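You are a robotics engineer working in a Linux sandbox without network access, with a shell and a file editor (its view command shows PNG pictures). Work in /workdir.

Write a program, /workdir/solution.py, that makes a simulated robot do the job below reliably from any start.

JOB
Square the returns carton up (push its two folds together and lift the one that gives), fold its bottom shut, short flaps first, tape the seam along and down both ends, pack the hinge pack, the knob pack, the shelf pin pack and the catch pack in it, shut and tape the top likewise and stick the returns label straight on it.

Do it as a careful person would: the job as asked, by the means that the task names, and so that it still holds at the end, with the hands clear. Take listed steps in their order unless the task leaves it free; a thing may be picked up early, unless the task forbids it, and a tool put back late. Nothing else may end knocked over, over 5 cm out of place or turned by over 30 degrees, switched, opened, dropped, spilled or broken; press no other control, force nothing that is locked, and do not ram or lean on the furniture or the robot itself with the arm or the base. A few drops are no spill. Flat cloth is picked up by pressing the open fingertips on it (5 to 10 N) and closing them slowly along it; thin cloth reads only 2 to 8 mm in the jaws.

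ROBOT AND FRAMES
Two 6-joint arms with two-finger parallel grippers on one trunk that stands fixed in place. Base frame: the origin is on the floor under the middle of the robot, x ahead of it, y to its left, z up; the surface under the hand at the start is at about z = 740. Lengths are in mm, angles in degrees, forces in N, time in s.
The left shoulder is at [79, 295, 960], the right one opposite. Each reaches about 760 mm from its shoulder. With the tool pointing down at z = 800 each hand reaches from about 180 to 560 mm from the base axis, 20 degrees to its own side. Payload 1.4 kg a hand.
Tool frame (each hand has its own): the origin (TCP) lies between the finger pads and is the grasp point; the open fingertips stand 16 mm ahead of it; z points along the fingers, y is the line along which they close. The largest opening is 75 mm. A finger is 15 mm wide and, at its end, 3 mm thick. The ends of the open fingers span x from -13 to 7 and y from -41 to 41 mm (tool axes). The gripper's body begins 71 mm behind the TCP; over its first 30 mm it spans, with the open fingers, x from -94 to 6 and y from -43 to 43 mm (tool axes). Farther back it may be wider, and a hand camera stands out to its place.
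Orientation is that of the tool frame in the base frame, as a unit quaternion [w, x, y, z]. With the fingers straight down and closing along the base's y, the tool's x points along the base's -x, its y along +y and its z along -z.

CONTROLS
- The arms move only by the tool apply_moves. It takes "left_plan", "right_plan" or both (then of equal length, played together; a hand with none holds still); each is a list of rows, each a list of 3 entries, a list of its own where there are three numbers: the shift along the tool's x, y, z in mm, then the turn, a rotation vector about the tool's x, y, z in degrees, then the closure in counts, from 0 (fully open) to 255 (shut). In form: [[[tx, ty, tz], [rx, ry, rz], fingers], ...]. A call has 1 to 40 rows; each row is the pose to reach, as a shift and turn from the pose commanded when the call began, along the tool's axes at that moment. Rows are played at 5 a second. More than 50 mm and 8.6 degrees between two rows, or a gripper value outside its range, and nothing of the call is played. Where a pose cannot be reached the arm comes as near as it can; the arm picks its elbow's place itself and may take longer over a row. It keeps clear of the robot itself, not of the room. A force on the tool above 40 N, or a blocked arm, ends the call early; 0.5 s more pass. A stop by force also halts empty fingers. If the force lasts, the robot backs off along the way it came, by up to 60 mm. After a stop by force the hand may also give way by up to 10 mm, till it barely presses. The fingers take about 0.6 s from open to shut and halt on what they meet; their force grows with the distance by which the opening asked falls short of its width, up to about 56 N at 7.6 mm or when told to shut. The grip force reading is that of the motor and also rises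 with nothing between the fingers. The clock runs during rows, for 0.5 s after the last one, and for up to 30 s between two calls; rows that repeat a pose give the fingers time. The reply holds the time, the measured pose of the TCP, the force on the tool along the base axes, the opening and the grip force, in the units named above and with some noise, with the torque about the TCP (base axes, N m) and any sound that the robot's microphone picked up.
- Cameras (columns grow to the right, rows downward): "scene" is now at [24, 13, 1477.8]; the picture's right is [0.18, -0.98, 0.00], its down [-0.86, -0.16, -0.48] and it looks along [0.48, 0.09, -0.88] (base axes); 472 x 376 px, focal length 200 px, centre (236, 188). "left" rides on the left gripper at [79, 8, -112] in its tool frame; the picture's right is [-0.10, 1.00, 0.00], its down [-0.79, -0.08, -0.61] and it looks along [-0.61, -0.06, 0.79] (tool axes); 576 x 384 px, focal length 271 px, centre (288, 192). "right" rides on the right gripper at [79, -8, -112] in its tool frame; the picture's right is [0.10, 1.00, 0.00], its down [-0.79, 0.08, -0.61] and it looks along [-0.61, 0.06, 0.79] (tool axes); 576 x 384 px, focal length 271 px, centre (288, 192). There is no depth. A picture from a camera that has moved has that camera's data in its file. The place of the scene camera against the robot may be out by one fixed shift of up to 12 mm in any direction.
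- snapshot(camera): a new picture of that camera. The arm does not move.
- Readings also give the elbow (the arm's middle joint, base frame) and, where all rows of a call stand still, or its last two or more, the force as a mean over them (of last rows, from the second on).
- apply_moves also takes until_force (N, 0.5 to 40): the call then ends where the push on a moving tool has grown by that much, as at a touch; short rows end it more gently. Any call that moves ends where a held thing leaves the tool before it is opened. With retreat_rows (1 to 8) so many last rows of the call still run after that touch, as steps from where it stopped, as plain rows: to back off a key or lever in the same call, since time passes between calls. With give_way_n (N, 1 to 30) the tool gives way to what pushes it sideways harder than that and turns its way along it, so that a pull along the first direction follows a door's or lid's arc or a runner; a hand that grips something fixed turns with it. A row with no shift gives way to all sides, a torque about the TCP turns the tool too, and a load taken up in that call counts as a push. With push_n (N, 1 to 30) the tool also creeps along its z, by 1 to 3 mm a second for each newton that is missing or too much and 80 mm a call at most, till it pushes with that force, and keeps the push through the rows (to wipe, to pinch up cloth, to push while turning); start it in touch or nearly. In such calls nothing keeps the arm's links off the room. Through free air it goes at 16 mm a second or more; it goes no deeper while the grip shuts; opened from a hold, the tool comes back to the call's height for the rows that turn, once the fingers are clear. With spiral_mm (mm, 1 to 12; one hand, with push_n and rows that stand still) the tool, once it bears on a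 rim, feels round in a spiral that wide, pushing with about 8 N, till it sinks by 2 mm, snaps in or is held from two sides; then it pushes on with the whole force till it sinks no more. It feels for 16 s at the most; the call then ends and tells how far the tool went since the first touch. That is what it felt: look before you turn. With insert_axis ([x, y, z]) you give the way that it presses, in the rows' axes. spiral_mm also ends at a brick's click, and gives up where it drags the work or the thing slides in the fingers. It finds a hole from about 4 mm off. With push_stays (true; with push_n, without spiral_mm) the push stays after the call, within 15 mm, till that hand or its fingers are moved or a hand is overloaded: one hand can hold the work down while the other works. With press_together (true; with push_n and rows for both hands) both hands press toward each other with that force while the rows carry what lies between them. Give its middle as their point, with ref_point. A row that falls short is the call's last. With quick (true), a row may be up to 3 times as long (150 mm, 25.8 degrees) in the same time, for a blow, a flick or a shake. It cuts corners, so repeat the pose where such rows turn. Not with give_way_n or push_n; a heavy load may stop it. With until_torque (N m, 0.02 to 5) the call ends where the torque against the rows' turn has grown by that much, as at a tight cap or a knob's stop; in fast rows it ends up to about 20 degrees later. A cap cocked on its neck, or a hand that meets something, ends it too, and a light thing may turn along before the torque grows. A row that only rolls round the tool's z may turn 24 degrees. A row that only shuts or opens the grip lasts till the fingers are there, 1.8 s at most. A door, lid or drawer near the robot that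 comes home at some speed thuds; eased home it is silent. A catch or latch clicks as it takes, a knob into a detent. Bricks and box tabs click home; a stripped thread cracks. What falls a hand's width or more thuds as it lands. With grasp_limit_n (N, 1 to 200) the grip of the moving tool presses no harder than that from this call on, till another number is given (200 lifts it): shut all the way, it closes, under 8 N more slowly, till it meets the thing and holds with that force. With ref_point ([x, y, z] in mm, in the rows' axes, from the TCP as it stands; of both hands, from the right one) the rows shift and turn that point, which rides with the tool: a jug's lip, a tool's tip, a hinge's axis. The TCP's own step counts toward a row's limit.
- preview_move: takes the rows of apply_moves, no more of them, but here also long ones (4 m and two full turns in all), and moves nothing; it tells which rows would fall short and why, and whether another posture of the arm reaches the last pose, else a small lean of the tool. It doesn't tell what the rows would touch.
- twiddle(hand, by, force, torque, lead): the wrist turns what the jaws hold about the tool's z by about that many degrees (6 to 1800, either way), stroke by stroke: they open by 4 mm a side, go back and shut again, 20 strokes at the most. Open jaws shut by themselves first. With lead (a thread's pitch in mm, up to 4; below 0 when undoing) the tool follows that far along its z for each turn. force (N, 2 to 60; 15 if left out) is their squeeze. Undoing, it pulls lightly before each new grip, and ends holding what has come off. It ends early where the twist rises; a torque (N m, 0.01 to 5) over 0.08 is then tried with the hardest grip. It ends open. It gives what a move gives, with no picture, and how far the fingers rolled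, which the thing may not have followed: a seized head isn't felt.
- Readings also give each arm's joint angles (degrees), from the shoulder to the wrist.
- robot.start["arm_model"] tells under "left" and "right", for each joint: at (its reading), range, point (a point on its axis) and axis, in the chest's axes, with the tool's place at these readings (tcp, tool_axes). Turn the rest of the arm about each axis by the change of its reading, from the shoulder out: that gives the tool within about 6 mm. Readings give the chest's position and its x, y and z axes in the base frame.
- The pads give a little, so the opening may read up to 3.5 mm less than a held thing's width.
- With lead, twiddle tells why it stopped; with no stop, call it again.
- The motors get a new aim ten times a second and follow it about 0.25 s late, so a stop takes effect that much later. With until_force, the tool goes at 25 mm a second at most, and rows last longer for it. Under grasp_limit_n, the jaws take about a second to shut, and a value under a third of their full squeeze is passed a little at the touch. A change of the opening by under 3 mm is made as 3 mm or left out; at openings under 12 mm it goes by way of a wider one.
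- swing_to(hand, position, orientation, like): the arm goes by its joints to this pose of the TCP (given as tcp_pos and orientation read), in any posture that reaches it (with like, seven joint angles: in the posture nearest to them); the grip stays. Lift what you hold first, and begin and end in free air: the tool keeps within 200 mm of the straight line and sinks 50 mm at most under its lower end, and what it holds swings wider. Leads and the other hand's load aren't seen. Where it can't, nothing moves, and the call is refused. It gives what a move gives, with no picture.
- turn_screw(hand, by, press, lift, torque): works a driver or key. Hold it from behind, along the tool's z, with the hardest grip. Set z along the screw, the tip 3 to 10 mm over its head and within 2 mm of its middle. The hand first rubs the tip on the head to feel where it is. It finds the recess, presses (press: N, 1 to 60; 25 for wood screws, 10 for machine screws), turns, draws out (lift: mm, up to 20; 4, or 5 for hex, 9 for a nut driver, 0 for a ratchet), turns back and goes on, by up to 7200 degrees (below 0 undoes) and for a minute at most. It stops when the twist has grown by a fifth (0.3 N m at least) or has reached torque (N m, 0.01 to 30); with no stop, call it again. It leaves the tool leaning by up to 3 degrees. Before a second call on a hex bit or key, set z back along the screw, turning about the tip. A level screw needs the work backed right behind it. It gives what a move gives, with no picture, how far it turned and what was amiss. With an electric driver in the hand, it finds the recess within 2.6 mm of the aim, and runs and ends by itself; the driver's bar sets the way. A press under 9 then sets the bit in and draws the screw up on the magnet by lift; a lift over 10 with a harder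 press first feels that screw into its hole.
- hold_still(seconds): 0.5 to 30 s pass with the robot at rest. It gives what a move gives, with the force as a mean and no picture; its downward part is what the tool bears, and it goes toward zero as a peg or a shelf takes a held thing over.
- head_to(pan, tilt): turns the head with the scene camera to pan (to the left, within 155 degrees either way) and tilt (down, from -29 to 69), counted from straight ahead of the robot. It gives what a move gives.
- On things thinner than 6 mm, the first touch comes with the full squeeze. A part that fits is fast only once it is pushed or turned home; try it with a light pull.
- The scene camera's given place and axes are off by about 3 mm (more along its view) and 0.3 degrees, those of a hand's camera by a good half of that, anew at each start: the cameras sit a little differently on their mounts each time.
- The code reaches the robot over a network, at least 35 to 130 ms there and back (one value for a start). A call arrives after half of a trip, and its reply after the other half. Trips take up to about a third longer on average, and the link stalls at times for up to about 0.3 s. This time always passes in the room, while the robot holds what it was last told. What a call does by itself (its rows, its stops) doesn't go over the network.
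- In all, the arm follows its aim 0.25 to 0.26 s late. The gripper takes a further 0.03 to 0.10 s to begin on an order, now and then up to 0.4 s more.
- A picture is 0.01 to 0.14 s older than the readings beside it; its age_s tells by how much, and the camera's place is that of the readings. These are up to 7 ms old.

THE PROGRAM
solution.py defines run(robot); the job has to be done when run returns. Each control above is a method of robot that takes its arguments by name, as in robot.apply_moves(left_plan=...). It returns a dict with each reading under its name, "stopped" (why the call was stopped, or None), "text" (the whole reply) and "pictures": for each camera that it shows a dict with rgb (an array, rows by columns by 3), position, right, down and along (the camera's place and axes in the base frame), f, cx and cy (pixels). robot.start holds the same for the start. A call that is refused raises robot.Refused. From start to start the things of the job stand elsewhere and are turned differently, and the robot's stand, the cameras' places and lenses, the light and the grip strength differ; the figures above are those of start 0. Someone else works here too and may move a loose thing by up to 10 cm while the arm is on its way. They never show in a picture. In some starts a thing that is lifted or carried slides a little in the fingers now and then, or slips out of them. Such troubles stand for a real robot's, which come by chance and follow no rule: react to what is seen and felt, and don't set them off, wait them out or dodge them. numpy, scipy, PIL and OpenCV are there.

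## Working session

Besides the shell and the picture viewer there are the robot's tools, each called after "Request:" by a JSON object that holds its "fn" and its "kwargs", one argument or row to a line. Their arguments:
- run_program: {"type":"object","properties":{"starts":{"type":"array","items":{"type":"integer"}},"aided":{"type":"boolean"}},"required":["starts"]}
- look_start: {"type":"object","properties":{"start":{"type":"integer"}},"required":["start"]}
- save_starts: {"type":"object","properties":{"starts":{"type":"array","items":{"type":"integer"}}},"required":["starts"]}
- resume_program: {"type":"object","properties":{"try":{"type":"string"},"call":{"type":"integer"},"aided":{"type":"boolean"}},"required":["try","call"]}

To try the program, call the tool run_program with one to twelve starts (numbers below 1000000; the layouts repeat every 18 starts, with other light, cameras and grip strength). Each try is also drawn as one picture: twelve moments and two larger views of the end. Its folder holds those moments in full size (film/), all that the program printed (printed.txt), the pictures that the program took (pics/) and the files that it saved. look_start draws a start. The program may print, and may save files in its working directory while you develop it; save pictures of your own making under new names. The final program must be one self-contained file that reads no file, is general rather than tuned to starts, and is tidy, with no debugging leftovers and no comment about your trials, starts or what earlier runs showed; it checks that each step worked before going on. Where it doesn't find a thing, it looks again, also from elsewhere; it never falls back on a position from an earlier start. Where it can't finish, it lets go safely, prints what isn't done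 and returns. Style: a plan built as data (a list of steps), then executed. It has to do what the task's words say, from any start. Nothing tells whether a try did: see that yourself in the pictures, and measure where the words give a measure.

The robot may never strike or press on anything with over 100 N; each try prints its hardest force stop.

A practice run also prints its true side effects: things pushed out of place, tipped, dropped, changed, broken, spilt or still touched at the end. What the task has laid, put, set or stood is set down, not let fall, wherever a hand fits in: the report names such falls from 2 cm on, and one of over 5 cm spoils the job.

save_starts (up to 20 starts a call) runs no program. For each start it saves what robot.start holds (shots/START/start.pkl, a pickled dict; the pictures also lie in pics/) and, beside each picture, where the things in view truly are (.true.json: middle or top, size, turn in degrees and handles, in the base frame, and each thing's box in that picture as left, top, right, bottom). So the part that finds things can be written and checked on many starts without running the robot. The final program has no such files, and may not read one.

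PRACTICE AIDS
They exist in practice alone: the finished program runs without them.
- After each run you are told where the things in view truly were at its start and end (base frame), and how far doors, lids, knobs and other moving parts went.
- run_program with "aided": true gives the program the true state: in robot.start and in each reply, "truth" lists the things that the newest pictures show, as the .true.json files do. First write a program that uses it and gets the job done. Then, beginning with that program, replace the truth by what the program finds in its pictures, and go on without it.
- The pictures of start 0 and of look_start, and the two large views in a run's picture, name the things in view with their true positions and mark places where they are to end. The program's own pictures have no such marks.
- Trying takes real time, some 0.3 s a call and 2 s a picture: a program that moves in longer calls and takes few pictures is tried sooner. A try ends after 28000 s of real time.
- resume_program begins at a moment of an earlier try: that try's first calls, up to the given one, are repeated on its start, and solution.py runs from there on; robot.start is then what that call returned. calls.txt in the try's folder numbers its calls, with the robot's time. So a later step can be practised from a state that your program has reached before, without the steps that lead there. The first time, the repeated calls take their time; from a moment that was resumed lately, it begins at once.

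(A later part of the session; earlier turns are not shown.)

```bash
cd /workdir; cat src/i_steps.py | sed -n 1,460p
```

```text
from h_look import *


# ---------------------------------------------------------------- the steps of the job

def leaning(toward, deg, side):
    """The tool points down, its tip leaning toward a direction; the fingers close along side."""
    return axes(-Z * cosd(deg) + unit(toward) * sind(deg), side)


RAMP, RAMP_POINT = unit((1, 0, 1)), vec(-31, 0, -6)
TIP_CORNERS = np.array([(x, y, 16.0) for x in (-8, 7) for y in (-3, 3)])


def touching(spot, normal, R):
    """Tool poses that put the shut fingertips on a spot of a face."""
    depth = -(((TIP_CORNERS - TIP) @ np.swapaxes(R, -1, -2)) @ normal).min(axis=-1)
    return placed(TIP, spot + depth[..., None] * normal, R)


def slant(R, normal):
    """The angle between the fingers and the way into a face."""
    return np.degrees(np.arccos(np.clip(-R[..., 2] @ normal, -1, 1)))


FINGER_EDGES = np.vstack([line((a, y * 3, 16), (b, y * 14, -20), 13) for a, b in ((-8, -45), (7, 9)) for y in (1, -1)])


def press(flap, angle, reach=58.0):
    """Poses, their costs and the force with which shut fingers push on a flap's face, or hook over its edge."""
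    points = (FINGER_EDGES - TIP) @ np.swapaxes(flap.R.T @ ATTITUDES, -1, -2)
    over = points[..., 0] < Carton.FLAP - reach
    depth = -np.where(over, points[..., 2], 0).min(axis=1)
    good = (depth < 28) & (slant(ATTITUDES, flap.R[:, 2]) < 115)
    R, depth = ATTITUDES[good], depth[good]
    poses = placed(TIP, flap @ (vec(reach, 0, 2) + depth[:, None] * Z), R)
    force = -flap.R[:, 2] * np.interp(angle, (0, 40), (100, 320)) / reach
    return poses, slant(R, flap.R[:, 2]) ** 2 / 400, force


def wedge(flap, angle):
    """The same for the slanted backs of the fingers bearing down on its edge, which pins the carton to the table."""
    inward = flap.R[:, 0] * sind(angle) - flap.R[:, 2] * cosd(angle)
    ramp, best = ATTITUDES @ RAMP, min(22, 72 - angle)
    slope = atan2d(ramp[:, 2], ramp @ inward)
    good = (np.abs(slope - best) < 10) & (ramp @ inward > 0.6)
    R, ramp, slope = ATTITUDES[good], ramp[good], slope[good, None]
    normal = Z * cosd(slope) - inward * sind(slope)
    edge = flap @ (X * Carton.FLAP) + Z * Carton.FLAP * (1 - cosd(min(angle, 0)))
    lift = 9 * np.abs((R[..., 1] * normal).sum(-1, keepdims=True)) + 1
    cost = (slope[:, 0] - best) ** 2 / 20 + 20 * (ramp @ flap.R[:, 1]) ** 2 + 20 * R[:, 2, 1] ** 2
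    return placed(RAMP_POINT, edge + normal * lift, R), cost, inward * 1.6 - Z * 3.5


def rest_angle(folded):
    """Where a flap springs back to."""
    return 0.65 * (folded - 15)


def hover(pose):
    """The shift to where the tool waits over a pose, clear of the trunk."""
    return Z * 60 + X * np.maximum(0, 240 - pose.p[..., :1])


def grasp(poses, cost, blocks, thing):
    """The stage of taking or leaving a thing from above."""
    up = hover(poses[:])
    return Stage(poses, cost, blocks + [WIDE_TRUNK], thing.width + 16, shifts=[Z * 24, Z * 12 + up / 2, up], leeway=5)


HEEL, EDGE = vec(7, 3, 16), vec(-1, 7.5, 16)


def fold_stop(off=0, up=0, force=0, down=0):
    """The left fingers as a stop for the flat carton's fold that stays down, in the frame of the table under it."""
    pose = placed(HEEL, (-195 - off, -27, up), rot(X, 27) @ leaning(X, 35, -X))
    return Way(pose, 0, X * force - Z * down, HEEL * (1, -1, 1))


def fold_lift(angle, off=0, up=0, force=0, down=0):
    """The right fingers as they push the other fold and lift it through the angle."""
    spot = vec(30 + off + 160 * cosd(angle), -25, 3.5 + up + 160 * sind(angle))
    push = -force * vec(cosd(0.42 * angle), 0, sind(0.42 * angle)) - Z * down
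    return Way(placed(EDGE, spot, leaning(-X, np.interp(angle, (20, 88), (35, 15)), -X)), 9, push, EDGE)


def gun_grip(facing, lean):
    """The tool's pose on the gun's handle, with the camera toward the roll or away from it."""
    return Pose(vec(-68, -18.5, -2) + np.multiply.outer(facing, 16 * X), rot(Y, -lean) @ rot(Z, 180 * facing) @ DOWN)


WORK_GRIP = gun_grip(1, 5)


def at_roller(s, z, tilt):
    """The gun's pose on the carton that has the roller at s along the seam and at height z, the handle tilted ahead."""
    return placed(Gun.ROLLER, (s, 0, z), rot(Y, -tilt) @ np.column_stack([-Z, X, -Y]))


# Where each pack goes (along and across the seam), the end it is held by, the tool's lean on it, and its tilt.
SLOTS = {"hinge pack": (56, 40, -1, 12, 24), "knob pack": (-34, 43, 1, -7, 24),
         "shelf pin pack": (57, -23, -1, 13, 0), "catch pack": (-28, -23, 1, -4, -2)}


WORK_SPACE = box((420, -200, 800), (300, 500, 300))
FLAT = box((0, 0, 12), (384, 268, 0)).balls(20)


class Job(Eyes):
    def __init__(self, robot):
        super().__init__(robot)
        self.homes, self.parking, self.attempt = {}, None, 0

    def crowding(self, balls, *without):
        """The cost of each set of balls for coming close to the things on the table."""
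        return strain(90, clearance(balls, self.blocks(self.table, *without)) - 4)

    def overhang(self, points):
        """The cost of each point for lying near the table's edge."""
        top = self.table.looks()[0]
        return strain(90, (top.half - np.abs(top.pose.inv() @ points))[..., :2].min(axis=-1))

    def both_to(self, poses, gap=0):
        if clearance(self.left.outline(poses[self.left], gap), [], self.right.outline()) < 30:
            self.aside(self.right)
        self.travel(self.left, poses[self.left], gap, rest=0)
        self.travel(self.right, poses[self.right], gap)

    # ------------------------------------------------------------ picking and placing

    def pick(self, hand, thing, pose):
        """Takes the thing up with the tool in the pose. Returns how far it has slipped."""
        gap = min(75, thing.width + 28)
        poses = pose + np.outer((0, 0.5, 1), hover(pose))
        stage = Stage(poses, 0, self.blocks(thing, self.table) + [WIDE_TRUNK], gap)
        if stage.clearance(hand, hand.arm.inverse(poses[:])[0]).min() < 12:
            gap = thing.width + 16
        self.travel(hand, pose + hover(pose), gap)
        pose, = self.confirm(thing, pose)
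        thing.misses += 1
        self.go(hand, pose + hover(pose), pose + Z * 24, pose, step=11, rest=2)
        self.go(hand, Way(gap=0), rest=3, grasp_limit_n=thing.squeeze)
        if abs(hand.gap + 2 - thing.width) > 6:
            raise Failure(f"the {hand.name} hand has missed the {thing.name}")
        thing.rest, thing.misses = thing.pose, 0
        self.homes.setdefault(thing.name, thing.pose)
        hand.hold(thing, thing.pose.inv() @ pose)
        self.go(hand, pose + Z * 20, pose + hover(pose), step=11, rest=2)
        return self.check_grip(hand)

    def release(self, hand, path):
        """Lowers the held thing along the path of tool poses, lets go of it, and goes back."""
        thing = hand.thing
        self.go(hand, *path[:-1], path[-1] + Z * 8, step=10, rest=1)
        hand.let_go()
        thing.pose = path[-1] @ hand.grip.inv()
        self.go(hand, path[-1], step=3, rest=2)
        self.go(hand, Way(gap=thing.width + 8 + 20 * (thing is self.gun)), rest=3, grasp_limit_n=200)
        self.go(hand, *path[-2::-1], step=14, rest=1)

    def put(self, hand, place):
        self.travel(hand, place @ hand.grip + hover(place @ hand.grip))
        self.check_grip(hand)
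        pose = place @ hand.grip
        self.release(hand, [pose + hover(pose), pose + Z * 24, pose])

    # ------------------------------------------------------------ the tape gun

    def move_gun(self, places, cost):
        """Lays the gun at the best of the places."""
        gun, best = self.gun, np.argsort(cost)[:60]
        index, facing, lean = grid(best, (0, 1), (0, 10, 20))
        index, grips = index.astype(int), gun_grip(facing, np.where(facing, 5, 25) + lean)
        stages = [grasp(poses @ grips, (cost[index] + lean / 5) / 2, self.blocks(gun), gun) for poses in (gun.pose, places[index])]
        hand, (start, end) = self.plan_grip(stages, "move the tape gun", [self.right])
        place = end @ start.inv() @ gun.pose
        self.pick(hand, gun, start)
        self.put(hand, place)
        self.look(gun)
        if max(gun.pose.distance(place)) > 15:
            raise Failure("the tape gun does not lie where it should")

    def park_gun(self):
        """Lays the gun clear of the work, and turned so that it can be taken up for taping."""
        gun = self.gun
        if self.parking and max(gun.pose.distance(self.parking)) < 25:
            return
        x, y, yaw = grid(range(280, 600, 10), range(-720, -440, 10), range(-130, 71, 10))
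        places = level(x, y, gun.pose.p[2], yaw)
        cost = self.overhang(places @ gun.balance + Z) + self.overhang(places @ gun.balance - 20 * X)
        cost += ((x - 350) ** 2 + (y + 640) ** 2) / 3000
        cost += np.maximum(0, 130 - WORK_SPACE.gaps(carried(places, gun.at(Pose()).balls(60))).min(axis=1)) ** 2 / 400
        cost = rate(self.right, [Stage(places @ WORK_GRIP, cost, self.blocks(gun), 50, shifts=[Z * 60],
                                       load=gun.at(WORK_GRIP.inv() + Z * -10).balls(60))])
        self.move_gun(places, cost)
        self.parking = gun.pose

    def return_gun(self):
        """Lays the gun back where it was, or as near as the carton lets it."""
        gun, home = self.gun, self.homes[self.gun.name]
        x, y, turn = grid(range(-24, 25, 8), range(-24, 25, 8), range(-15, 16, 5))
        places = level(home.p[0] + x, home.p[1] + y, home.p[2], home.yaw + turn)
        balls = carried(places, gun.at(Pose()).balls() + (0, 0, 0, 6))
        if self.crowding(balls, gun).min() > 15:
            self.push_away()
        self.move_gun(places, self.crowding(balls, gun) + (x ** 2 + y ** 2) / 100 + turn ** 2 / 50)

    def push_away(self):
        """Slides the finished carton to the left."""
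        x, y, yaw = grid(range(360, 451, 10), range(-160, -79, 10), (-94, -90, -86))
        places = level(x, y, self.carton.pose.p[2], yaw)
        cost = self.crowding(carried(places, box((0, 0, 0), (330, 180, 100)).balls(30)), self.carton)
        self.turn(places[(cost + (x - 410) ** 2 / 300 + (y + 100) ** 2 / 100).argmin()], air=0)

    # ------------------------------------------------------------ squaring

    def flat_place(self):
        """The frame of the table under the flat carton."""
        return level(*self.carton.sheared(88).pose.p[:2], TABLE, self.carton.pose.yaw)

    def squaring_place(self, *without, bother=8):
        """The best place to square the flat carton and to stand it up from, and its cost. Moving it costs bother."""
        now, blocks = self.flat_place(), self.blocks(self.carton, *without)
        x, y, yaw = np.column_stack([(*now.p[:2], now.yaw), grid(range(370, 461, 10), range(-270, -139, 10), range(-102, -85, 4))])
        places = level(x, y, TABLE, yaw)
        cost = (x - 415) ** 2 / 200 + (y + 200) ** 2 / 600 + (yaw + 92) ** 2 / 30 + bother * (np.arange(len(x)) > 0)
        cost += np.maximum(0, 395 - x + 2 * (yaw + 90)) ** 2 / 6
        cost += self.crowding(carried(places, FLAT), self.carton, *without) + self.overhang(places @ (-70 * Y))
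        for hand, ways in ((self.right, [fold_lift(2, 10, 10), fold_lift(2, 10, 40), fold_lift(86), fold_lift(136, 12)]),
                           (self.left, [fold_stop(14, 10), fold_stop(-12, 10), fold_stop(48, 160)])):
            cost = rate(hand, [Stage(places @ way.pose, cost / len(ways), blocks, way.gap, leeway=3) for way in ways])
        return places[cost.argmin()], cost.min()

    def make_room(self):
        """Moves packs to the left as long as they hinder the squaring."""
        packs = list(self.packs.values())
        ideal, least = self.squaring_place(*packs)
        while packs and self.squaring_place()[1] > least + 25:
            packs.sort(key=lambda pack: -norm(pack.pose.p - ideal @ (-150 * X)))
            x, y, yaw = grid(range(280, 541, 20), range(140, 381, 20), range(-90, 90, 30))
            places = level(x, y, packs[-1].pose.p[2], yaw)
            self.carry(packs.pop(), places, (x - 380) ** 2 / 2000 + (y - 220) ** 2 / 2000)

    def slide_way(self, goal):
        """The flat carton's next place on its way to the goal, clear of the other things."""
        now = self.flat_place()
        x, y, yaw = np.column_stack([(*goal.p[:2], goal.yaw), grid(range(340, 481, 20), range(-320, -99, 20), now.yaw + np.arange(-45, 46, 15))])
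        vias, cost = level(x, y, TABLE, yaw), np.zeros(len(x))
        wanted = min(12, clearance(carried(now, FLAT), self.blocks(self.table, self.carton)) - 1)
        for end in (now, goal):
            shift, turn = end.p - vias.p, wrap(end.yaw - yaw)
            cost += np.hypot(norm(shift), 2 * turn) + 10 * (norm(shift) > 1)
            for part in np.linspace(0, 1, 7)[:-1]:
                balls = carried(Pose(vias.p + part * shift, rot(Z, yaw + part * turn)), FLAT)
                cost += 30 * np.maximum(0, wanted - clearance(balls, self.blocks(self.table, self.carton)))
        cost[1:] += 1e4 * (np.hypot(norm(vias.p - now.p), 2 * wrap(yaw - now.yaw)) < 30)[1:]
        via = vias[cost.argmin()]
        return now.toward(via, min(1, 45 / (now.distance(via)[1] + 1e-6)))

    def slide(self, press=11.0):
        """Slides the flat carton under both hands' fingertips to where there is room to square it."""
        self.look(self.carton)
        for count in range(8):
            now, (goal, cost) = self.flat_place(), self.squaring_place(bother=8 + 5 * count)
            if cost >= 1e3:
                raise NoRoom("there is no room to square the carton up")
            if max(now.distance(goal)) < 1 or self.carton.lean < 75:
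                return
            end = self.slide_way(goal)
            frames = [now.toward(end, part) for part in np.linspace(0, 1, 4)]
            across = frames[1].R.T @ Y
            spot = across / np.abs(across / (150, 100, 1)).max()
            R, paths = ATTITUDES[slant(ATTITUDES, Z) < 40], {}
            for hand in self.hands:
                stages = [Stage(touching(frame @ (12 * Z - hand.arm.side * spot), Z, R), slant(R, Z) ** 2 / 300,
                                self.blocks(self.carton), shifts=[Z * 40]) for frame in frames]
                paths[hand] = self.plan(hand, stages, "slide the carton", smooth=4)
            self.both_to({hand: path[0] + Z * 40 for hand, path in paths.items()})
            self.confirm(self.carton)
            self.move({hand: [path[0] + Z * 10, Way(path[0], push=-press * Z, at=TIP)] for hand, path in paths.items()},
                      step=8, rest=2)
            self.move({hand: [Way(pose, push=press * (0.35 * unit(pose @ TIP - path[0] @ TIP) - Z), at=TIP) for pose in path[1:]]
                       for hand, path in paths.items()}, step=8, rest=2)
            for _ in range(2):
                lags = {hand: (hand.aim.pose @ TIP - hand.pose() @ TIP) * (1, 1, 0) for hand in paths}
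                self.move({hand: [Way(push=hand.aim.push + lag * min(0.4, 4 / (norm(lag) + 1e-6)), at=TIP)]
                           for hand, lag in lags.items()}, step=4, rest=1)
            self.move({hand: [Way(path[-1]), path[-1] + Z * 50] for hand, path in paths.items()}, step=12, rest=1)
            self.carton.pose = end @ now.inv() @ self.carton.pose
            self.look(self.carton)
            if max(self.flat_place().distance(end)) > 20:
                press = min(press + 4, 23)
        raise Failure("the flat carton does not slide")

    def square(self, shift=12):
        """Pushes the two folds together, lifts the one that gives, and bends it beyond square so that it stays."""
        left, right, carton = self.left, self.right, self.carton

        def play(stops, lifts, **options):
            self.move({hand: [way.within(frame) for way in ways]
                       for hand, frame, ways in ((left, place + floor, stops), (right, place, lifts)) if ways}, **options)

        def lifted():
            return place.inv() @ (right.pose() @ EDGE) - fold_lift(start).pose @ EDGE

        if carton.lean < 12 or carton.stands:
            return
        flat = carton.lean > 83
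        place, floor, start, slack, up = self.flat_place(), 0, 2 if flat else 90 - carton.lean, 0, 0
        self.travel(left, place @ fold_stop(12, 45).pose, 0, rest=0)
        self.travel(right, place @ fold_lift(start, 10, 40).pose, 9)
        place, = self.confirm(carton, place)
        carton.guesses = [carton.sheared(lean) for lean in (88, 75, 60, 45, 30, 10)]
        play([fold_stop(9, 20)], [fold_lift(start, 10, 20)], rest=1)
        play([fold_stop(9, 5), fold_stop(9, 5, 0, 12)], [fold_lift(start, 10, 5), fold_lift(start, 10, -4, 0, 12 * flat)],
             step=5, rest=2)
        gap, side, height = place.inv() @ (left.pose() @ HEEL) - fold_stop().pose @ HEEL
        place, floor = place @ Pose(X * gap), place.R @ vec(0, side, height)
        self.watch(f"floor {gap:.1f} {side:.1f} {height:.1f} sole {lifted()}")
        if flat:
            up = lifted()[2] + 2.5 + 1.5 * (self.attempt % 3)
            play(None, [fold_lift(start, 10 - gap, up + 8), fold_lift(start, 10 - gap, up)], step=4, rest=1)
            play([fold_stop(0, 0, 1, 6)], [fold_lift(start, -15, up)], step=4, rest=2)
            slack = max(-10, lifted()[0])
            self.watch(f"floor slack {lifted()}")
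        for angle, force in ((2, 9), (6, 12), (6, 16), (7, 21), (14, 16), (25, 13), (40, 9), (55, 6), (70, 5), (86, 4)):
            if angle >= start:
                play([fold_stop(0, 0, 0.8 * force, 6 if angle < 10 else 3)],
                     [fold_lift(angle, slack * (angle < 40), up * (angle < 10), force)], step=6, rest=1)
                self.watch(angle)
        play([fold_stop(-shift, 1.5, 3)] * 3,
             [fold_lift(86, shift, 0, 4), fold_lift(95, shift, -1, 3, 1), fold_lift(105, shift, -2, 2, 4)], step=10, rest=1)
        play([fold_stop(25 - shift, 5), fold_stop(60 - shift, 160), fold_stop(120 - shift, 200)], None)
        play(None, [fold_lift(angle, shift, -2, 0, 5) for angle in np.linspace(105, 136, 6)], step=8, rest=10)
        self.watch(136)
        play(None, [fold_lift(angle, shift, -1) for angle in np.linspace(136, 100, 7)]
             + [fold_lift(90, shift, 4), fold_lift(80, shift, 8), fold_lift(70, shift, 15), fold_lift(70, shift + 15, 60)],
             step=10, rest=1)
        carton.pose, carton.lean = place @ Pose((shift - 78, 0, 84), rot(X, 90)), 0
        self.look(carton)
        if carton.lean > 12:
            raise Failure("the carton has not stayed square")

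    # ------------------------------------------------------------ turning and moving the carton

    def work_place(self, height, bother=15):
        """Where the standing carton can be folded and taped. Moving it there costs bother."""
        now = self.carton.pose
        x, y, yaw = np.column_stack([(*now.p[:2], now.yaw), grid(range(390, 451, 10), range(-190, -99, 10), range(-94, -69, 4))])
        places = level(x, y, TABLE + height, yaw)
        cost = (x - 430) ** 2 / 100 + (y + 122) ** 2 / 300 + (yaw + 85) ** 2 / 20
        cost[0] += -bother if self.carton.stands and y[0] > -200 else 1e3
        cost += self.crowding(carried(places, box((0, 15, 40 - height / 2), (260, 220, 80 + height)).balls(30)), self.carton)
        stations = (165, 14, 3), (126, 65, 3), (-10, 64, 30), (-80, 63, 84), (-140, 36, 85), (-126, 4, 70), (-175, 22, 40)
        stages = [Stage(places @ at_roller(*station) @ WORK_GRIP, cost / 6, self.blocks(self.carton, self.table), 20,
                        load=self.gun.at(WORK_GRIP.inv()).balls(40), leeway=8) for station in stations]
        return places[rate(self.right, stages).argmin()]

    def stand_up(self, goal=None):
        """Takes the lying carton by the flap on top of its near end and stands it at the goal with that end up."""
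        carton, key, goal = self.carton, (1, Carton.LONG, 1), goal or self.work_place(134)
        if carton.stands:
            return
        hinge, yaw = carton.pose.inv() @ carton.flap(*key).p, carton.pose.yaw
        start, foot = carton.pose @ hinge, goal @ (0, -82, TABLE - goal.p[2])
        first, along, slew, side = grid((0, 10, 20, 30), range(-60, 61, 20), range(-80, 81, 10), (1, -1))
        path = [(placed(hinge, point, rot(Z, yaw) @ rot(X, 90 - angle)), bend) for point, angle, bend in (
            (start + Z * 8, 2, -first), (start + Z * 50, 17, -0.7 * first), (vec(*start[:2], TABLE + 250), 45, -0.4 * first - 3))]
        path += [(goal.turned(goal.R[:, 0], tilt, foot) + Z * up, bend)
                 for tilt, up, bend in ((14, 24, -15), (13, 2, -15), (7, 0, -11), (0, 0, -6))]
        grips = placed(TIP, (Carton.FLAP - 24) * X + along[:, None] * Y, rot(Z, slew) @ axes(-X, side[:, None] * Z))
        stages = [Stage(twin.flap(*key, bend) @ grips, 0, self.blocks(carton) + twin.blocks(key), leeway=8)
                  for pose, bend in path for twin in [carton.at(pose)]]
        beside = stages[0].poses + Z * (start[2] - stages[0].poses.p[:, 2:])
        stages = [Stage(beside + carton.pose.R[:, 2] * 34, 0, self.blocks(), 54, leeway=3),
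                  Stage(beside, first ** 2 / 60 + along ** 2 / 300 + slew ** 2 / 600, self.blocks(), 54, leeway=8), *stages,
                  Stage(stages[-1].poses + Z * 60, 0, self.blocks(carton) + carton.at(goal).blocks(), 40)]
        self.aside()
        hand, poses = self.plan_grip(stages, "stand the carton up")
        self.travel(hand, poses[0], 54)
        poses[1:4] = self.confirm(carton, *poses[1:4])
        carton.guesses = [carton.at(carton.pose), carton.at(goal)]
        self.go(hand, poses[1], step=12, rest=2)
        self.go(hand, Way(gap=24), Way(poses[2], 0), step=6, rest=4)
        self.watch("pinched")
        hand.weight, hand.weight_at = 1.9, np.zeros(3)
        self.go(hand, *poses[3:6], step=14, turn=5, rest=3)
        self.watch("up")
        hand.let_go()
        for pose in poses[6:9]:
            self.go(hand, pose, step=6, turn=4, rest=2)
            self.watch("down")
        self.go(hand, Way(gap=40), rest=4)
        self.go(hand, poses[9], step=15, rest=1)
        carton.pose = goal
        carton.fold(Carton.SHORT, 0), carton.fold(Carton.LONG, 0)
        self.look(carton)
        if not carton.stands:
            raise Failure("the carton has not stood up")

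    def plan_turn(self, goal, air, squeeze=12.0):
        """The carton's poses on its way to the goal, and the paths of the fingertips that hold it by its end walls.

        The left hand's two spread fingertips turn it; the right hand's shut ones are the pivot."""
        left, right, carton = self.left, self.right, self.carton
        start, axis, gap = carton.pose, vec(0, 0, -4), 50
        corners = start.inv() @ carton.balls(1000)[:, :3]
        frames = [start.toward(goal, part, axis) for part in np.linspace(0, 1, 9)]
        frames = [start, *[frame + Z * (TABLE + air - (frame @ corners)[:, 2].min()) for frame in frames], goal]
        gaps = [clearance(carton.at(frame).balls(), self.blocks(self.table, carton)) for frame in frames]
        if min(gaps[3:]) < min(6, gaps[0] - 4):
            raise NoRoom("there is no room to turn the carton")
        scenes = [self.blocks(carton) + carton.at(frame).blocks() for frame in frames]

        def stages(sign, R, cost, gap, rigid):
            for k, (frame, blocks) in enumerate(zip(frames, scenes)):
                out, turned = sign * frame.R[:, 0], (frame.R if rigid else rot(Z, frame.yaw)) @ R
                yield Stage(touching(frame @ (axis + X * sign * 114), out, turned), cost, blocks, gap,
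                            shifts=[out * 25] * (k in (0, len(frames) - 1)))

        lean = np.arange(-45, 46, 5)
        drives = [list(stages(-1, rot(X, roll) @ axes(X, Y) @ rot(Y, lean), lean ** 2 / 100 + 10 * sind(roll) ** 2, gap, True))
                  for roll in range(0, 360, 15)]
        drive = self.plan(left, min(drives, key=lambda option: choose(left, option)[1]), "turn the carton", smooth=3)
        R = rot(Z, -start.yaw) @ ATTITUDES
        R = R[slant(R, X) < 55]
        pivot = self.plan(right, list(stages(1, R, slant(R, X) ** 2 / 100, 0, False)), "turn the carton", smooth=12)
        return frames, {hand: [Way(pose, gap, -sign * squeeze * frame.R[:, 0], TIP) for pose, frame in zip(poses, frames)]
                        for hand, poses, gap, sign in ((left, drive, gap, -1), (right, pivot, 0, 1))}

    def turn(self, goal, air=20):
        """Takes the carton to the goal between the hands, and lets go at once if it does not come along."""
        carton, (frames, paths) = self.carton, self.plan_turn(goal, air)

        def loose(index, *offs):
            return {hand: [Way(path[index].pose - unit(path[index].push) * off, at=TIP) for off in offs]
                    for hand, path in paths.items()}

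        for hand, ways in loose(0, 25).items():
            self.travel(hand, ways[0].pose, paths[hand][0].gap, rest=1)
        change, = self.confirm(carton, Pose())
        paths = {hand: [way.within(change) for way in path] for hand, path in paths.items()}
        carton.guesses = [carton.at(carton.pose), carton.at(goal), carton.at(goal + X * 100)]
        self.move(loose(0, 10), rest=2)
        self.move({hand: loose(0, 0)[hand] + path[:1] for hand, path in paths.items()}, step=6, rest=2)
        for k in range(1, len(frames)):
            self.move({hand: path[k:k + 1] for hand, path in paths.items()}, step=10, turn=5, rest=1)
            if not self.follows(carton.at(change @ frames[k])):
                break
        self.move(loose(k, 0, 25), step=12, rest=1)
        carton.pose = change @ goal
        if k < len(frames) - 1:
            self.aside()
        self.look(carton)
        if carton.pose.distance(goal)[1] > 60:
            raise Failure("the carton has not turned")

    def realign(self):
        """After a mishap, brings the lying carton back to where it can be squared and stood up."""
        if self.attempt and self.carton.lean < 45 and not self.carton.stands:
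```

```bash
cd /workdir; cat src/i_steps.py | sed -n 461,900p
```

```text
            now, (goal, _) = self.flat_place(), self.squaring_place(bother=max(5, 35 - 10 * self.attempt))
            if max(now.distance(goal)) > 1:
                with contextlib.suppress(NoRoom):
                    self.turn(goal @ now.inv() @ self.carton.pose, air=0)

    def turn_over(self):
        """Lays the carton on its side, and stands it up again on its taped bottom."""
        carton = self.carton
        if carton.taped and carton.stands:
            self.turn(level(410, -180, TABLE + 84, -86) @ Pose(R=rot(X, -90)))
        if carton.taped:
            carton.flip()
        self.realign()
        self.stand_up(level(385, -230, TABLE + 55, -88))

    def shift(self, height):
        """Moves the carton to where it can be shut: by its short flaps, as long as these stand up."""
        carton, folded = self.carton, self.carton.folded(Carton.SHORT) > 15
        goal = self.work_place(height, 30 if folded else 15)
        if max(carton.pose.distance(goal)) < 6 or carton.taped:
            return
        if folded:
            with contextlib.suppress(NoRoom):
                self.turn(goal, air=10)
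            return
        frames = [carton.pose, carton.pose + Z * 14, carton.pose.toward(goal, 0.5) + Z * 14, goal + Z * 14, goal]
        bend, slew, face = grid((0, -12, -24), range(-80, 81, 10), (1, -1))
        grips = placed(TIP, (Carton.FLAP - 26) * X, rot(Z, slew) @ axes(-X, face[:, None] * Z))
        paths = {}
        for hand in self.hands:
            key = 1, Carton.SHORT, hand.arm.side
            stages = [Stage(twin.flap(*key, bend) @ grips, bend ** 2 / 200 + slew ** 2 / 2000,
                            self.blocks(carton) + twin.blocks(key), 40 * loose, shifts=[Z * 45] * loose)
                      for twin, loose in zip(map(carton.at, frames), (1, 0, 0, 0, 1))]
            paths[hand] = self.plan_grip(stages, "move the carton", [hand])[1]
        self.both_to({hand: path[0] + Z * 45 for hand, path in paths.items()}, 50)
        for path, pose in zip(paths.values(), self.confirm(carton, *[path[0] for path in paths.values()])):
            path[0] = pose
        self.move({hand: path[:1] for hand, path in paths.items()}, step=10, rest=2)
        self.move({hand: [Way(gap=0)] for hand in paths}, rest=4)
        self.watch("pinched")
        self.move({hand: [Way(pose, push=4 * Z) for pose in path[1:4]] for hand, path in paths.items()}, step=8, rest=2)
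        self.watch("lifted")
        self.move({hand: path[4:] for hand, path in paths.items()}, step=5, rest=2)
        self.move({hand: [Way(gap=30)] for hand in paths}, rest=3)
        self.move({hand: [path[4] + Z * 45] for hand, path in paths.items()}, step=12, rest=1)
        carton.pose = goal
        self.look(carton)
        if max(carton.pose.distance(goal)) > 20:
            raise Failure("the carton has not come along")

    # ------------------------------------------------------------ packing

    def pack_grips(self, pack, pose):
        """The right hand's two poses on a pack that lies so, which suit its place in the carton."""
        length, _, height = pack.size
        end, lean = SLOTS[pack.name][2:4]
        return pose @ Pose(R=rot(Z, (0, 180))) @ Pose((end * (length / 2 - 14), 0, height / 2 - 3),
                                                      rot(Z, 180) @ DOWN @ rot(Y, lean))

    def takes(self, pack, places):
        """The cost for the right hand of taking the pack from each of the places, in each of its two grips."""
        grips = self.pack_grips(pack, places[:, None])
        stage = grasp(Pose(grips.p.reshape(-1, 3), grips[:].R.reshape(-1, 3, 3)), 0, self.blocks(pack), pack)
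        return stage.poses, rate(self.right, [stage])

    def elbow_room(self, pack, places):
        """The cost of each place for leaving the fingers little room round the pack."""
        return self.crowding(carried(places, pack.at(Pose()).balls() + (0, 0, 0, 22)), pack) + self.overhang(places.p - 30 * X)

    def drag(self, pack):
        """Draws a pack that is hard to get at into the open, under the shut fingertips."""
        ahead, side = grid(range(-80, 81, 10), range(-80, 81, 10))
        shifts, hand = np.outer(ahead, X) + np.outer(side, Y), self.hands[int(pack.pose.p[1] < -100)]
        cost = self.elbow_room(pack, pack.pose + shifts) + np.maximum(0, 280 - pack.pose.p[0] - ahead) ** 2 / 30
        cost += self.crowding(carried(pack.pose + shifts / 2, pack.at(Pose()).balls() + (0, 0, 0, -8)), pack)
        shift = shifts[(cost + (norm(shifts) - 45) ** 2 / 100).argmin()]
        top, R = pack.pose @ (Z * pack.size[2] / 2), ATTITUDES[slant(ATTITUDES, Z) < 45]
        stages = [Stage(touching(top + part * shift, Z, R), slant(R, Z) ** 2 / 300, self.blocks(pack) + [WIDE_TRUNK], shifts=[Z * 30])
                  for part in (0, 0.5, 1)]
        path = self.plan(hand, stages, f"draw the {pack.name} out", smooth=4)
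        self.aside(self.other(hand))
        self.travel(hand, path[0] + Z * 30, 0)
        path = self.confirm(pack, *path)
        self.go(hand, path[0] + Z * 8, Way(path[0], push=-9 * Z, at=TIP), step=8, rest=2)
        self.go(hand, *[Way(pose, push=4 * unit(shift) - 9 * Z, at=TIP) for pose in path[1:]], step=8, rest=2)
        self.go(hand, Way(path[-1]), path[-1] + Z * 30, step=12, rest=1)
        pack.pose, pack.misses = pack.pose + shift, 0
        self.look(pack)

    def carry(self, pack, places, cost):
        """Sets the pack down at the best of the places."""
        end, along, lean = grid((0, 180), range(-18, 19, 9), range(-40, 41, 10))
        grips = Pose(along[:, None] * X + Z * (pack.size[2] / 2 - 3), rot(Z, end) @ DOWN @ rot(Y, -lean))
        for drags_left in (2, 1, 0):
            taking = grasp(pack.pose @ grips, lean ** 2 / 400 + along ** 2 / 100, self.blocks(pack), pack)
            effort = np.min([rate(hand, [taking]) for hand in self.hands], axis=0)
            if effort.min() < 12 and pack.misses < 2 or not drags_left:
                break
            self.drag(pack)
        cost = cost + self.elbow_room(pack, places)
        place, turn, grip = grid(np.argsort(cost)[:30], (0, 180), np.argsort(effort)[:40]).astype(int)
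        stages = [grasp(poses @ grips[grip], (cost[place] + effort[grip]) / 2, self.blocks(pack), pack)
                  for poses in (pack.pose, places[place] @ Pose(R=rot(Z, turn)))]
        hand, (start, end) = self.plan_grip(stages, f"move the {pack.name}")
        place = end @ start.inv() @ pack.pose
        self.aside(self.other(hand))
        self.pick(hand, pack, start)
        self.put(hand, place)
        self.look(pack)

    def bring(self, pack):
        """Has the pack set down where the right hand can take it."""
        x, y, yaw = grid(range(300, 461, 20), range(-80, 81, 20), range(-90, 90, 15))
        places = level(x, y, pack.pose.p[2], yaw)
        self.carry(pack, places, 4 * self.takes(pack, places)[1].reshape(-1, 2).min(axis=1) + (x - 380) ** 2 / 3000)

    def stow(self, name):
        hand, pack, carton = self.right, self.packs[name], self.carton
        if pack not in self.things:
            return
        if pack.misses > 1 or self.takes(pack, pack.pose[None])[1].min() > 15:
            self.bring(pack)
        self.aside(self.left)
        poses, cost = self.takes(pack, pack.pose[None])
        if max(self.pick(hand, pack, poses[cost.argmin()])) > 10:
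            raise Failure(f"the {name} has slipped")
        upright = Pose((-8, 0, 175), rot(Z, 180) @ DOWN @ rot(Y, 8))
        self.travel(hand, carton.pose @ upright)
        self.check_grip(hand)
        self.confirm(carton)
        x, y, _, _, tilt = SLOTS[name]
        _, width, height = pack.size
        low = height / 2 * cosd(tilt) + width / 2 * abs(sind(tilt))
        end = self.pack_grips(pack, Pose((x, y, low - 47), rot(X, tilt)))[0]
        slope = Z - Y * 0.7 * sind(tilt)
        path = [upright, upright.toward(end + slope * 100, 0.55), end + slope * 60, end + Z * 20, end]
        self.release(hand, [carton.pose @ pose for pose in path])
        pack.pose = carton.pose @ Pose((x, y + 0.25 * tilt, height / 2 - 47))
        if not self.glance(pack) and not self.sees_inside(pack) and self.lies_outside(pack):
            raise Failure(f"the {name} is not in the carton")
        self.things.remove(pack)

    # ------------------------------------------------------------ folding flaps

    def flap_path(self, hand, kind, side, angles, back, contact, beside=None):
        """Waypoints for the shut fingers as they fold a flap of the upper end through the angles."""
        carton, stages, forces = self.carton, [], []
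        beyond = Block(carton.pose @ Pose((-hand.arm.side * (205, 250)[kind], 0, 300)), (400, 900, 400))
        for k, angle in enumerate(angles):
            twin = carton.at(carton.pose)
            twin.fold(kind, max(angle, carton.angles[1, kind, side]))
            poses, cost, force = contact(twin.flap(1, kind, side, angle), angle)
            others = beside and self.other(hand).outline(beside[k].pose, 0)
            stages.append(Stage(poses, cost, self.blocks(carton) + twin.blocks() + [beyond] * (not beside), 0, others,
                                shifts=[Z * 35] * (angle == back)))
            forces.append(force * (k > 1))
        return [Way(pose, 0, force, TIP) for pose, force in zip(self.plan(hand, stages, "fold the flaps"), forces)]

    def stroke(self, kind, angles, back, contact, rest, least):
        """Both hands push a pair of flaps through the angles, come back to one of them, and lift off."""
        if self.carton.folded(kind) >= least:
            return
        side = (-1, 1)[kind]
        first = self.flap_path(self.left, kind, side, angles, back, contact)
        paths = {self.left: first, self.right: self.flap_path(self.right, kind, -side, angles, back, contact, first)}
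        self.both_to({hand: path[0].pose for hand, path in paths.items()})
        change, = self.confirm(self.carton, Pose())
        paths = {hand: [way.within(change) for way in path] for hand, path in paths.items()}
        for k in range(1, len(angles)):
            self.move({hand: path[k:k + 1] for hand, path in paths.items()}, step=10, rest=1)
            self.watch(angles[k])
        k = angles.index(back)
        self.move({hand: [Way(way.pose, at=TIP) for way in path[:k - 1:-1]] + [path[k].pose + Z * 35]
                   for hand, path in paths.items()}, step=10, rest=1)
        self.carton.fold(kind, rest)
        self.look_at_flaps()
        if self.carton.folded(kind) < least:
            raise Failure("a flap has not stayed folded")

    def tip_short(self):
        self.stroke(Carton.SHORT, (-20, 0, 22, 44, 66), 22, wedge, 30, 16)

    def fold_short(self, over):
        self.stroke(Carton.SHORT, (12, 33, 55, 80, 100, 118, over), 80, press, rest_angle(over), 60)

    def straddle(self, hand, kind, spots, twin, others=None):
        """The pose in which the open fingertips hold a pair of flaps down, best at the first of the spots."""
        carton = self.carton
        index, lean, slew, flip = grid(range(len(spots)), range(-70, 71, 5), (-10, -5, 0, 5, 10), (1, -1))
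        R = rot(Z, slew + 90 * kind - 90) @ rot(Y, lean) @ axes(-Z, flip[:, None] * Y)
        top = np.column_stack([np.array(spots)[index.astype(int)], np.full(len(index), (51, 55)[kind])])
        poses = carton.pose @ touching(top, Z, R)
        blocks = self.blocks(carton) + twin.blocks(*[(1, k, side) for k in {0, kind} for side in (1, -1)])
        stage = Stage(poses, index + slew ** 2 / 20 + lean ** 2 / 400, blocks, 75, others, shifts=[Z * (45, 70)[kind]])
        return self.plan(hand, [stage], "hold the flaps down")[0]

    def plan_swing(self, side, angles, hands=None, others=None):
        """A hand and its poses that pinch a long flap and turn it through the angles and back to its rest."""
        carton, key = self.carton, (1, Carton.LONG, side)
        out, along, slew, face = grid((48, 58), (-84, -60, -30, 0, 30, 60, 84), range(-110, 111, 10), (1, -1))
        grips = placed(TIP, out[:, None] * X + along[:, None] * Y, rot(Z, slew) @ axes(-X, face[:, None] * Z))
        blocks = self.blocks(carton) + carton.blocks(key)
        stages = []
        for k, angle in enumerate([*angles, rest_angle(angles[-1])]):
            poses, loose = carton.flap(*key, angle) @ grips, k in (0, len(angles))
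            open_end = np.minimum((Carton.FLAP - out) / np.maximum(cosd(slew), 0.01),
                                  (108 - along * np.sign(slew)) / np.maximum(np.abs(sind(slew)), 0.01))
            stages.append(Stage(poses, (open_end - 24) ** 2 / 200, blocks, (4, 36)[loose], others if k < 3 else None,
                                shifts=[-50 * poses.R[..., 2]] * loose))
        return self.plan_grip(stages, "fold a long flap", hands)

    def fold_long(self, side):
        """Pinches a long flap and folds it in. For the first, the other hand holds the short flaps down."""
        carton, holder, key = self.carton, self.right, (1, Carton.LONG, side)
        angles = (carton.angles[key], 22, 45, 60, 74)
        if angles[0] >= 20:
            return
        if side == 1:
            twin = carton.at(carton.pose)
            twin.angles[key] = 45
            hold = self.straddle(holder, Carton.SHORT, [(0, y) for y in (-10, 0, -20, 10, -30, 20)], twin)
            hand, poses = self.plan_swing(side, angles, [self.left], holder.outline(hold, 75))
            self.aside(hand)
            self.travel(holder, hold + Z * 45, 75)
            hold, *poses = self.confirm(carton, hold, *poses)
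            self.go(holder, hold - Z * 10, step=10, rest=2)
            self.watch("held")
        else:
            hand, poses = self.plan_swing(side, angles)
            self.aside(self.other(hand))
        self.travel(hand, poses[0] @ Pose(-50 * Z), 40)
        if side != 1:
            poses = self.confirm(carton, *poses)
        self.go(hand, poses[0], step=12, rest=2)
        self.go(hand, Way(gap=0), rest=4)
        self.watch("pinched")
        self.go(hand, *poses[1:3], step=8, turn=5, rest=2)
        self.watch(45)
        if side == 1:
            self.go(holder, hold + Z * 35, step=15)
            self.aside(holder)
        self.go(hand, *poses[3:5], step=8, turn=5, rest=2)
        self.watch(74)
        self.go(hand, poses[3], poses[5], step=10, rest=1)
        self.go(hand, Way(gap=36), rest=3)
        self.go(hand, poses[5] @ Pose(-50 * Z), step=15, rest=1)
        carton.angles[key] = rest_angle(angles[-1])
        carton.fold(Carton.SHORT, 85)
        self.look_at_flaps()
        if carton.angles[key] < 20:
            raise Failure("a long flap has not stayed folded")

    def crease_long(self):
        self.stroke(Carton.LONG, (8, 32, 52, 72, 91), 52, press, 47, 40)

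    # ------------------------------------------------------------ taping

    def gun_at(self, *station):
        return self.carton.pose @ at_roller(*station[:3]) @ self.right.grip

    def roll(self, *stations):
        """Runs the roller through stations (s, z, tilt, push along the seam, push up), and sees that it gets to each."""
        hand, bias = self.right, np.zeros(3)
        at = hand.grip.inv() @ Gun.ROLLER
        for s, z, tilt, along, up in stations:
            pose, push = self.gun_at(s, z, tilt), self.carton.pose.R @ vec(along, 0, up)
            free = np.eye(3) - np.outer(push, push) / (push @ push + 1e-9)
            for limit in (40, 22, 16):
                self.go(hand, Way(pose + free @ bias, 0, push, at), step=9, turn=4, rest=1)
                lag = free @ (pose @ at - hand.pose() @ at)
                self.watch("roll")
                if norm(lag) > limit:
                    raise Failure("the tape gun is stuck")
                bias = free @ bias + 0.7 * lag * min(1, 15 / (norm(lag) + 1e-9))
                if norm(lag) < 8:
                    break

    def swept(self, *stations):
        return np.vstack([self.right.outline(self.gun_at(*station)) for station in stations])

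    def pin(self, hand, spots, others):
        """The pose in which the shut fingers bear down on one of the spots on the shut carton."""
        R = ATTITUDES[slant(ATTITUDES, Z) < 52]
        index, spot = grid(range(len(R)), range(len(spots))).astype(int)
        top = np.column_stack([spots, np.full(len(spots), 55)])
        stage = Stage(self.carton.pose @ touching(top[spot], Z, R[index]), slant(R[index], Z) ** 2 / 600,
                      self.blocks(), 0, others, shifts=[Z * 25])
        return self.plan(hand, [stage], "hold the carton", keep=600)[0]

    def tape(self):
        """Rolls one strip up the right end, along the seam and down the left end, while the left hand holds the carton."""
        left, right, carton, gun = self.left, self.right, self.carton, self.gun
        if carton.taped:
            return
        self.aside(left)
        if max(self.pick(right, gun, gun.pose @ WORK_GRIP)) > 8:
            raise Failure("the tape gun has slipped")
        twin = carton.at(carton.pose)
        twin.fold(Carton.LONG, 90)
        hold = self.straddle(left, Carton.LONG, [(x, 0) for x in (-70, -60, -80, -50)], twin, self.swept((30, 67, 3)))
        self.travel(left, hold + Z * 70, 75)
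        hold, = self.confirm(carton, hold)
        self.go(left, hold + Z * 40, Way(hold + Z * 15, push=-8 * Z, at=TIP), Way(hold, push=-18 * Z, at=TIP),
                step=8, rest=2)
        carton.fold(Carton.LONG, 90)
        self.travel(right, self.gun_at(165, 14, 3))
        self.glance(carton)
        self.check_grip(right)
        self.roll((140, 14, 3, 0, 0), (126, 14, 3, -7, 0), (126, 42, 3, -7, 0), (128, 70, 3, -1, 0), (100, 70, 3, 0, 0),
                  (92, 66, 3, 0, -8), (40, 66, 3, 0, -9))
        self.go(left, Way(hold), hold + Z * 50, step=12)
        self.aside(left)
        self.check_grip(right, 7)
        self.roll((-10, 64, 30, 0, -9), (-50, 63, 60, 0, -8), (-80, 63, 84, 0, -8), (-104, 63, 85, 0, -8),
                  (-110, 66, 85, 0, -1), (-140, 66, 85, 0, 0), (-140, 36, 85, 0, 0))
        last = (-126, 36, 85, 7, 0), (-126, 20, 78, 7, 0), (-126, 4, 70, 7, 0)
        pin = self.pin(left, grid((-85, -55, -20, 30), (-64, 0, 64)).T, self.swept((-140, 36, 85), *last))
        self.check_grip(right, 7)
        self.travel(left, pin + Z * 25, 0)
        self.go(left, pin, Way(pin, push=-16 * Z, at=TIP), step=8, rest=1)
        self.roll(*last)
        self.go(right, self.gun_at(-130, 6, 70), step=9, rest=1)
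        self.go(left, Way(pin), pin + Z * 25, step=12)
        self.aside(left)
        self.go(right, *[self.gun_at(*station) for station in ((-140, 6, 55), (-175, 22, 40), (-175, 100, 30))],
                step=15, turn=6, rest=1)
        self.put(right, gun.rest)
        self.inspect_tape()

    def inspect_tape(self):
        carton = self.carton
        carton.fold(Carton.SHORT, 90), carton.fold(Carton.LONG, 90)
        self.aside()
        with contextlib.suppress(Moved):
            self.look(carton)
        carton.fold(Carton.SHORT, 90), carton.fold(Carton.LONG, 90)
        bare = self.bare_of_tape()
        if bare:
            raise Failure("there is no tape on the " + " and the ".join(bare))
        carton.taped = True

    # ------------------------------------------------------------ the label

    def label_place(self):
        """Where the label belongs: on the near half of the top."""
        return self.carton.pose @ Pose((0, -39, 55), rot(Z, -90)) @ Pose(-Label.mark)

    def label_holds(self, grip):
        """The left hand's poses as it lays the label, far end first, and backs off."""
        stations = ((40, 25, 0, 30), (40, 25, 0, 8), (40, 25, 0, 0), (25, 27, 0, 0), (12, 30, 0, 0), (4, 30, 0, 0),
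                    (4, 30, 26, 4), (4, 30, 60, 45))
        return [self.label_place() @ Pose((0, 100 - 100 * cosd(chord) - back, 100 * sind(chord) + up), rot(X, -tilt)) @ grip
                for chord, tilt, back, up in stations]

    def label_at(self, pose):
        """Whether the scene camera sees the label lying so."""
        label = Label("label", pose)
        found, shown = likeness(self.picture("scene"), label.looks()[0].balls(8)[:, :3], label.colour)
        return found.sum() > 0.4 * shown.sum() > 0

    def take_label(self):
        hand, offered = self.left, Feeder.LABEL.pose @ Pose(-Label.mark)
        if hand.thing or self.label_at(self.label_place()):
            return
        if not self.label_at(self.feeder.pose @ offered):
            self.look(self.feeder)
        tilt, slew, face = grid((15, 20, 25, 30), range(-60, 61, 10), (1, -1))
        grips, back = placed(TIP, (0, 0, 0), rot(Z, slew) @ axes(Y, face[:, None] * Z)), -self.feeder.pose.R[:, 1]
        start = self.feeder.pose @ offered @ Pose(R=rot(X, -tilt)) @ grips
        stages = [Stage(start, tilt / 10 + slew ** 2 / 200, self.blocks(self.feeder), 30, shifts=[back * 40, Z * 80])]
        stages += [Stage(poses, 0, self.blocks(self.carton)) for poses in self.label_holds(grips)]
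        _, (start, laying, *_) = self.plan_grip(stages, "take the label", [hand])
        self.travel(hand, start + back * 40, 30)
        start, = self.confirm(self.feeder, start)
        self.go(hand, start, step=8, rest=2)
        grip, now = self.label_holds(Pose())[0].inv() @ laying, hand.pose()
        miss = self.feeder.pose.R.T @ (now @ TIP - start @ TIP) * (1, 1, 0)
        grip = grip.turned(Z, rotvec(now.R @ start.R.T)[2], grip @ TIP) + miss
        self.go(hand, Way(gap=0), rest=4)
        self.go(hand, start + Z * 10 + back * 5, start + Z * 35 + back * 20, start + Z * 80 + back * 30, step=7, rest=1)
        hand.hold(Label("label", Pose()), grip)
        self.travel(hand, self.label_holds(grip)[0], without=[self.carton])
        if self.label_at(self.feeder.pose @ offered):
            hand.let_go()
            raise Failure("the label has stayed on the feeder")

    def stick_label(self):
        """Lays the label down, holds it with the right fingertips while the left ones slip out, and presses it on."""
        left, right, carton = self.left, self.right, self.carton
        if not left.thing:
            return
        holds, miss = self.label_holds(left.grip), np.zeros(3)
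        self.travel(left, holds[0], without=[carton])
        holds = self.confirm(carton, *holds)
        for pose in holds[1:2] + holds[1:6]:
            self.go(left, pose - miss, step=5, rest=2)
            self.watch(f"miss {left.pose().p - pose.p}")
            miss += 0.7 * (left.pose() @ TIP - pose @ TIP) * (1, 1, 0)
        left.let_go()
        pin = self.pin(right, [(12, -39)], left.outline())
        self.travel(right, pin + Z * 25, 0)
        self.go(right, pin, Way(pin, push=-14 * Z, at=TIP), step=8, rest=1)
        self.go(left, Way(gap=12), rest=3)
        self.go(left, holds[6] - miss, step=4, rest=2)
        self.go(left, holds[7], step=10)
        self.aside(left)
        self.go(right, Way(pin), pin + Z * 14, step=10)
        for along in (26, -12, -50):
            spot = pin + carton.pose.R[:, 0] * along
            self.go(right, spot + Z * 14, spot, Way(spot, push=-12 * Z, at=TIP), step=8, rest=2)
            self.go(right, Way(spot), spot + Z * 14, step=10)
        self.go(right, spot + Z * 40)

    def inspect_label(self):
        self.aside()
        self.look(self.carton)
        label = Label("label", self.label_place())
        label.turn = 30
        found, share = hunt(label, [self.picture("scene")], [], label.pose @ label.mark, 40)
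        place = self.label_place().inv() @ found.pose
        self.watch(f"label {share:.2f} {place @ label.mark - label.mark} {place.yaw:.1f}")
        if share < label.sure or abs(place.yaw) > 10:
            raise Failure("the label is not seen to lie straight on the carton")

    def watch(self, tag):
        pass
```

```bash
cd /workdir; cut -c1-230 runs/125_start82/log.txt | grep -v "^ *plan\|^ *\[" | tail -62 | head -50; grep "File" runs/125_start82/log.txt | cut -c1-150| head -8
```

```text
STEP 0 find the things 0
  gauge 10 3 0 -0.2 errs 2 0 1 0 1 2 0 1
== survey at call 34, clock 69, real 191, cpu 35
STEP 1 lay the tape gun ready 34
   look 37 sr 0.71 tape g 357 -412 769 y9 ERR -1 1 0|0 0 -0 moved 2 0
   look 42 sr 0.78 tape g 362 -415 827 y9 ERR 0 2 -2|0 -1 -1 moved 5 1
      slip 5 1 gap 21.8/53
   look 45 sr 0.74 tape g 342 -667 836 y19 ERR -1 1 -1|-0 1 -0 tilt1 moved 4 2
      slip 4 1 gap 21.8/53
   look 51 sr 0.79 tape g 348 -659 769 y20 ERR 0 2 0|-0 -0 -0 moved 2 0
== park_gun at call 51, clock 121, real 257, cpu 37
STEP 2 square the carton up 51
   look 52 s 0.74 carton 341 -98 746 y-91 [88 0 0 0 0] moved 2 1
   look 57 slr 0.70 carton 340 -98 746 y-90 [88 0 0 0 0] ERR -1 -1 0|-1 0 0 [0 0 0 0 0] moved 1 1
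   look 65 slr 0.68 carton 408 -202 746 y-94 [88 0 0 0 0] ERR -0 0 0|-1 0 0 [-0 0 0 0 0] moved 2 0
== slide at call 65, clock 144, real 296, cpu 41
   look 70 slr 0.69 carton 411 -199 746 y-94 [88 0 0 0 0] ERR 2 2 0|-1 0 0 [-0 0 0 0 0] moved 4 0
   ## floor -12.4 -3.4 -0.0 sole [25.   1.9 -0.8] F -2 2 9 | 0 -4 19
   ## floor slack [-8.1 -2.4 -0.6] F -2 2 6 | -0 -7 1
   look 91 slr 0.71 carton 418 -125 823 y-94 [4 0 0 0 0] ERR -2 -1 -1|-1 0 1 [0 0 0 0 -0] moved 4 0
== square at call 91, clock 200, real 394, cpu 43
STEP 3 stand it bottom up 91
  grip l stand the carton up: cost 45 room 9 12 20 38 56 43 43 40 36 22 clear 7 7 30 30 29 30 30 29 27 29
   look 96 sl 0.79 carton 421 -129 823 y-94 [2 0 0 0 0] ERR 1 -5 -1|-1 0 -0 [-2 0 0 0 -0] moved 5 1
   look 106 sl 0.49 carton 417 -118 873 y-76 [10 -2 -2 -9 9] ERR -28 4 -1|0 0 -12 [-4 -2 -2 -9 8] moved 13 6
   look 108 s 0.36 carton 662 -32 873 y-79 [6 4 4 3 -10] moved 248 3
iterencode_dict(o, _current_indent_level)
    yield from chunks
    yield from chunks
    yield from chunks
    yield from chunks
    yield buf + _floatstr(value)
                ~~~~~~~~~^^^^^^^
RecursionError: maximum recursion depth exceeded

END 608 678 NOT DONE crash
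```

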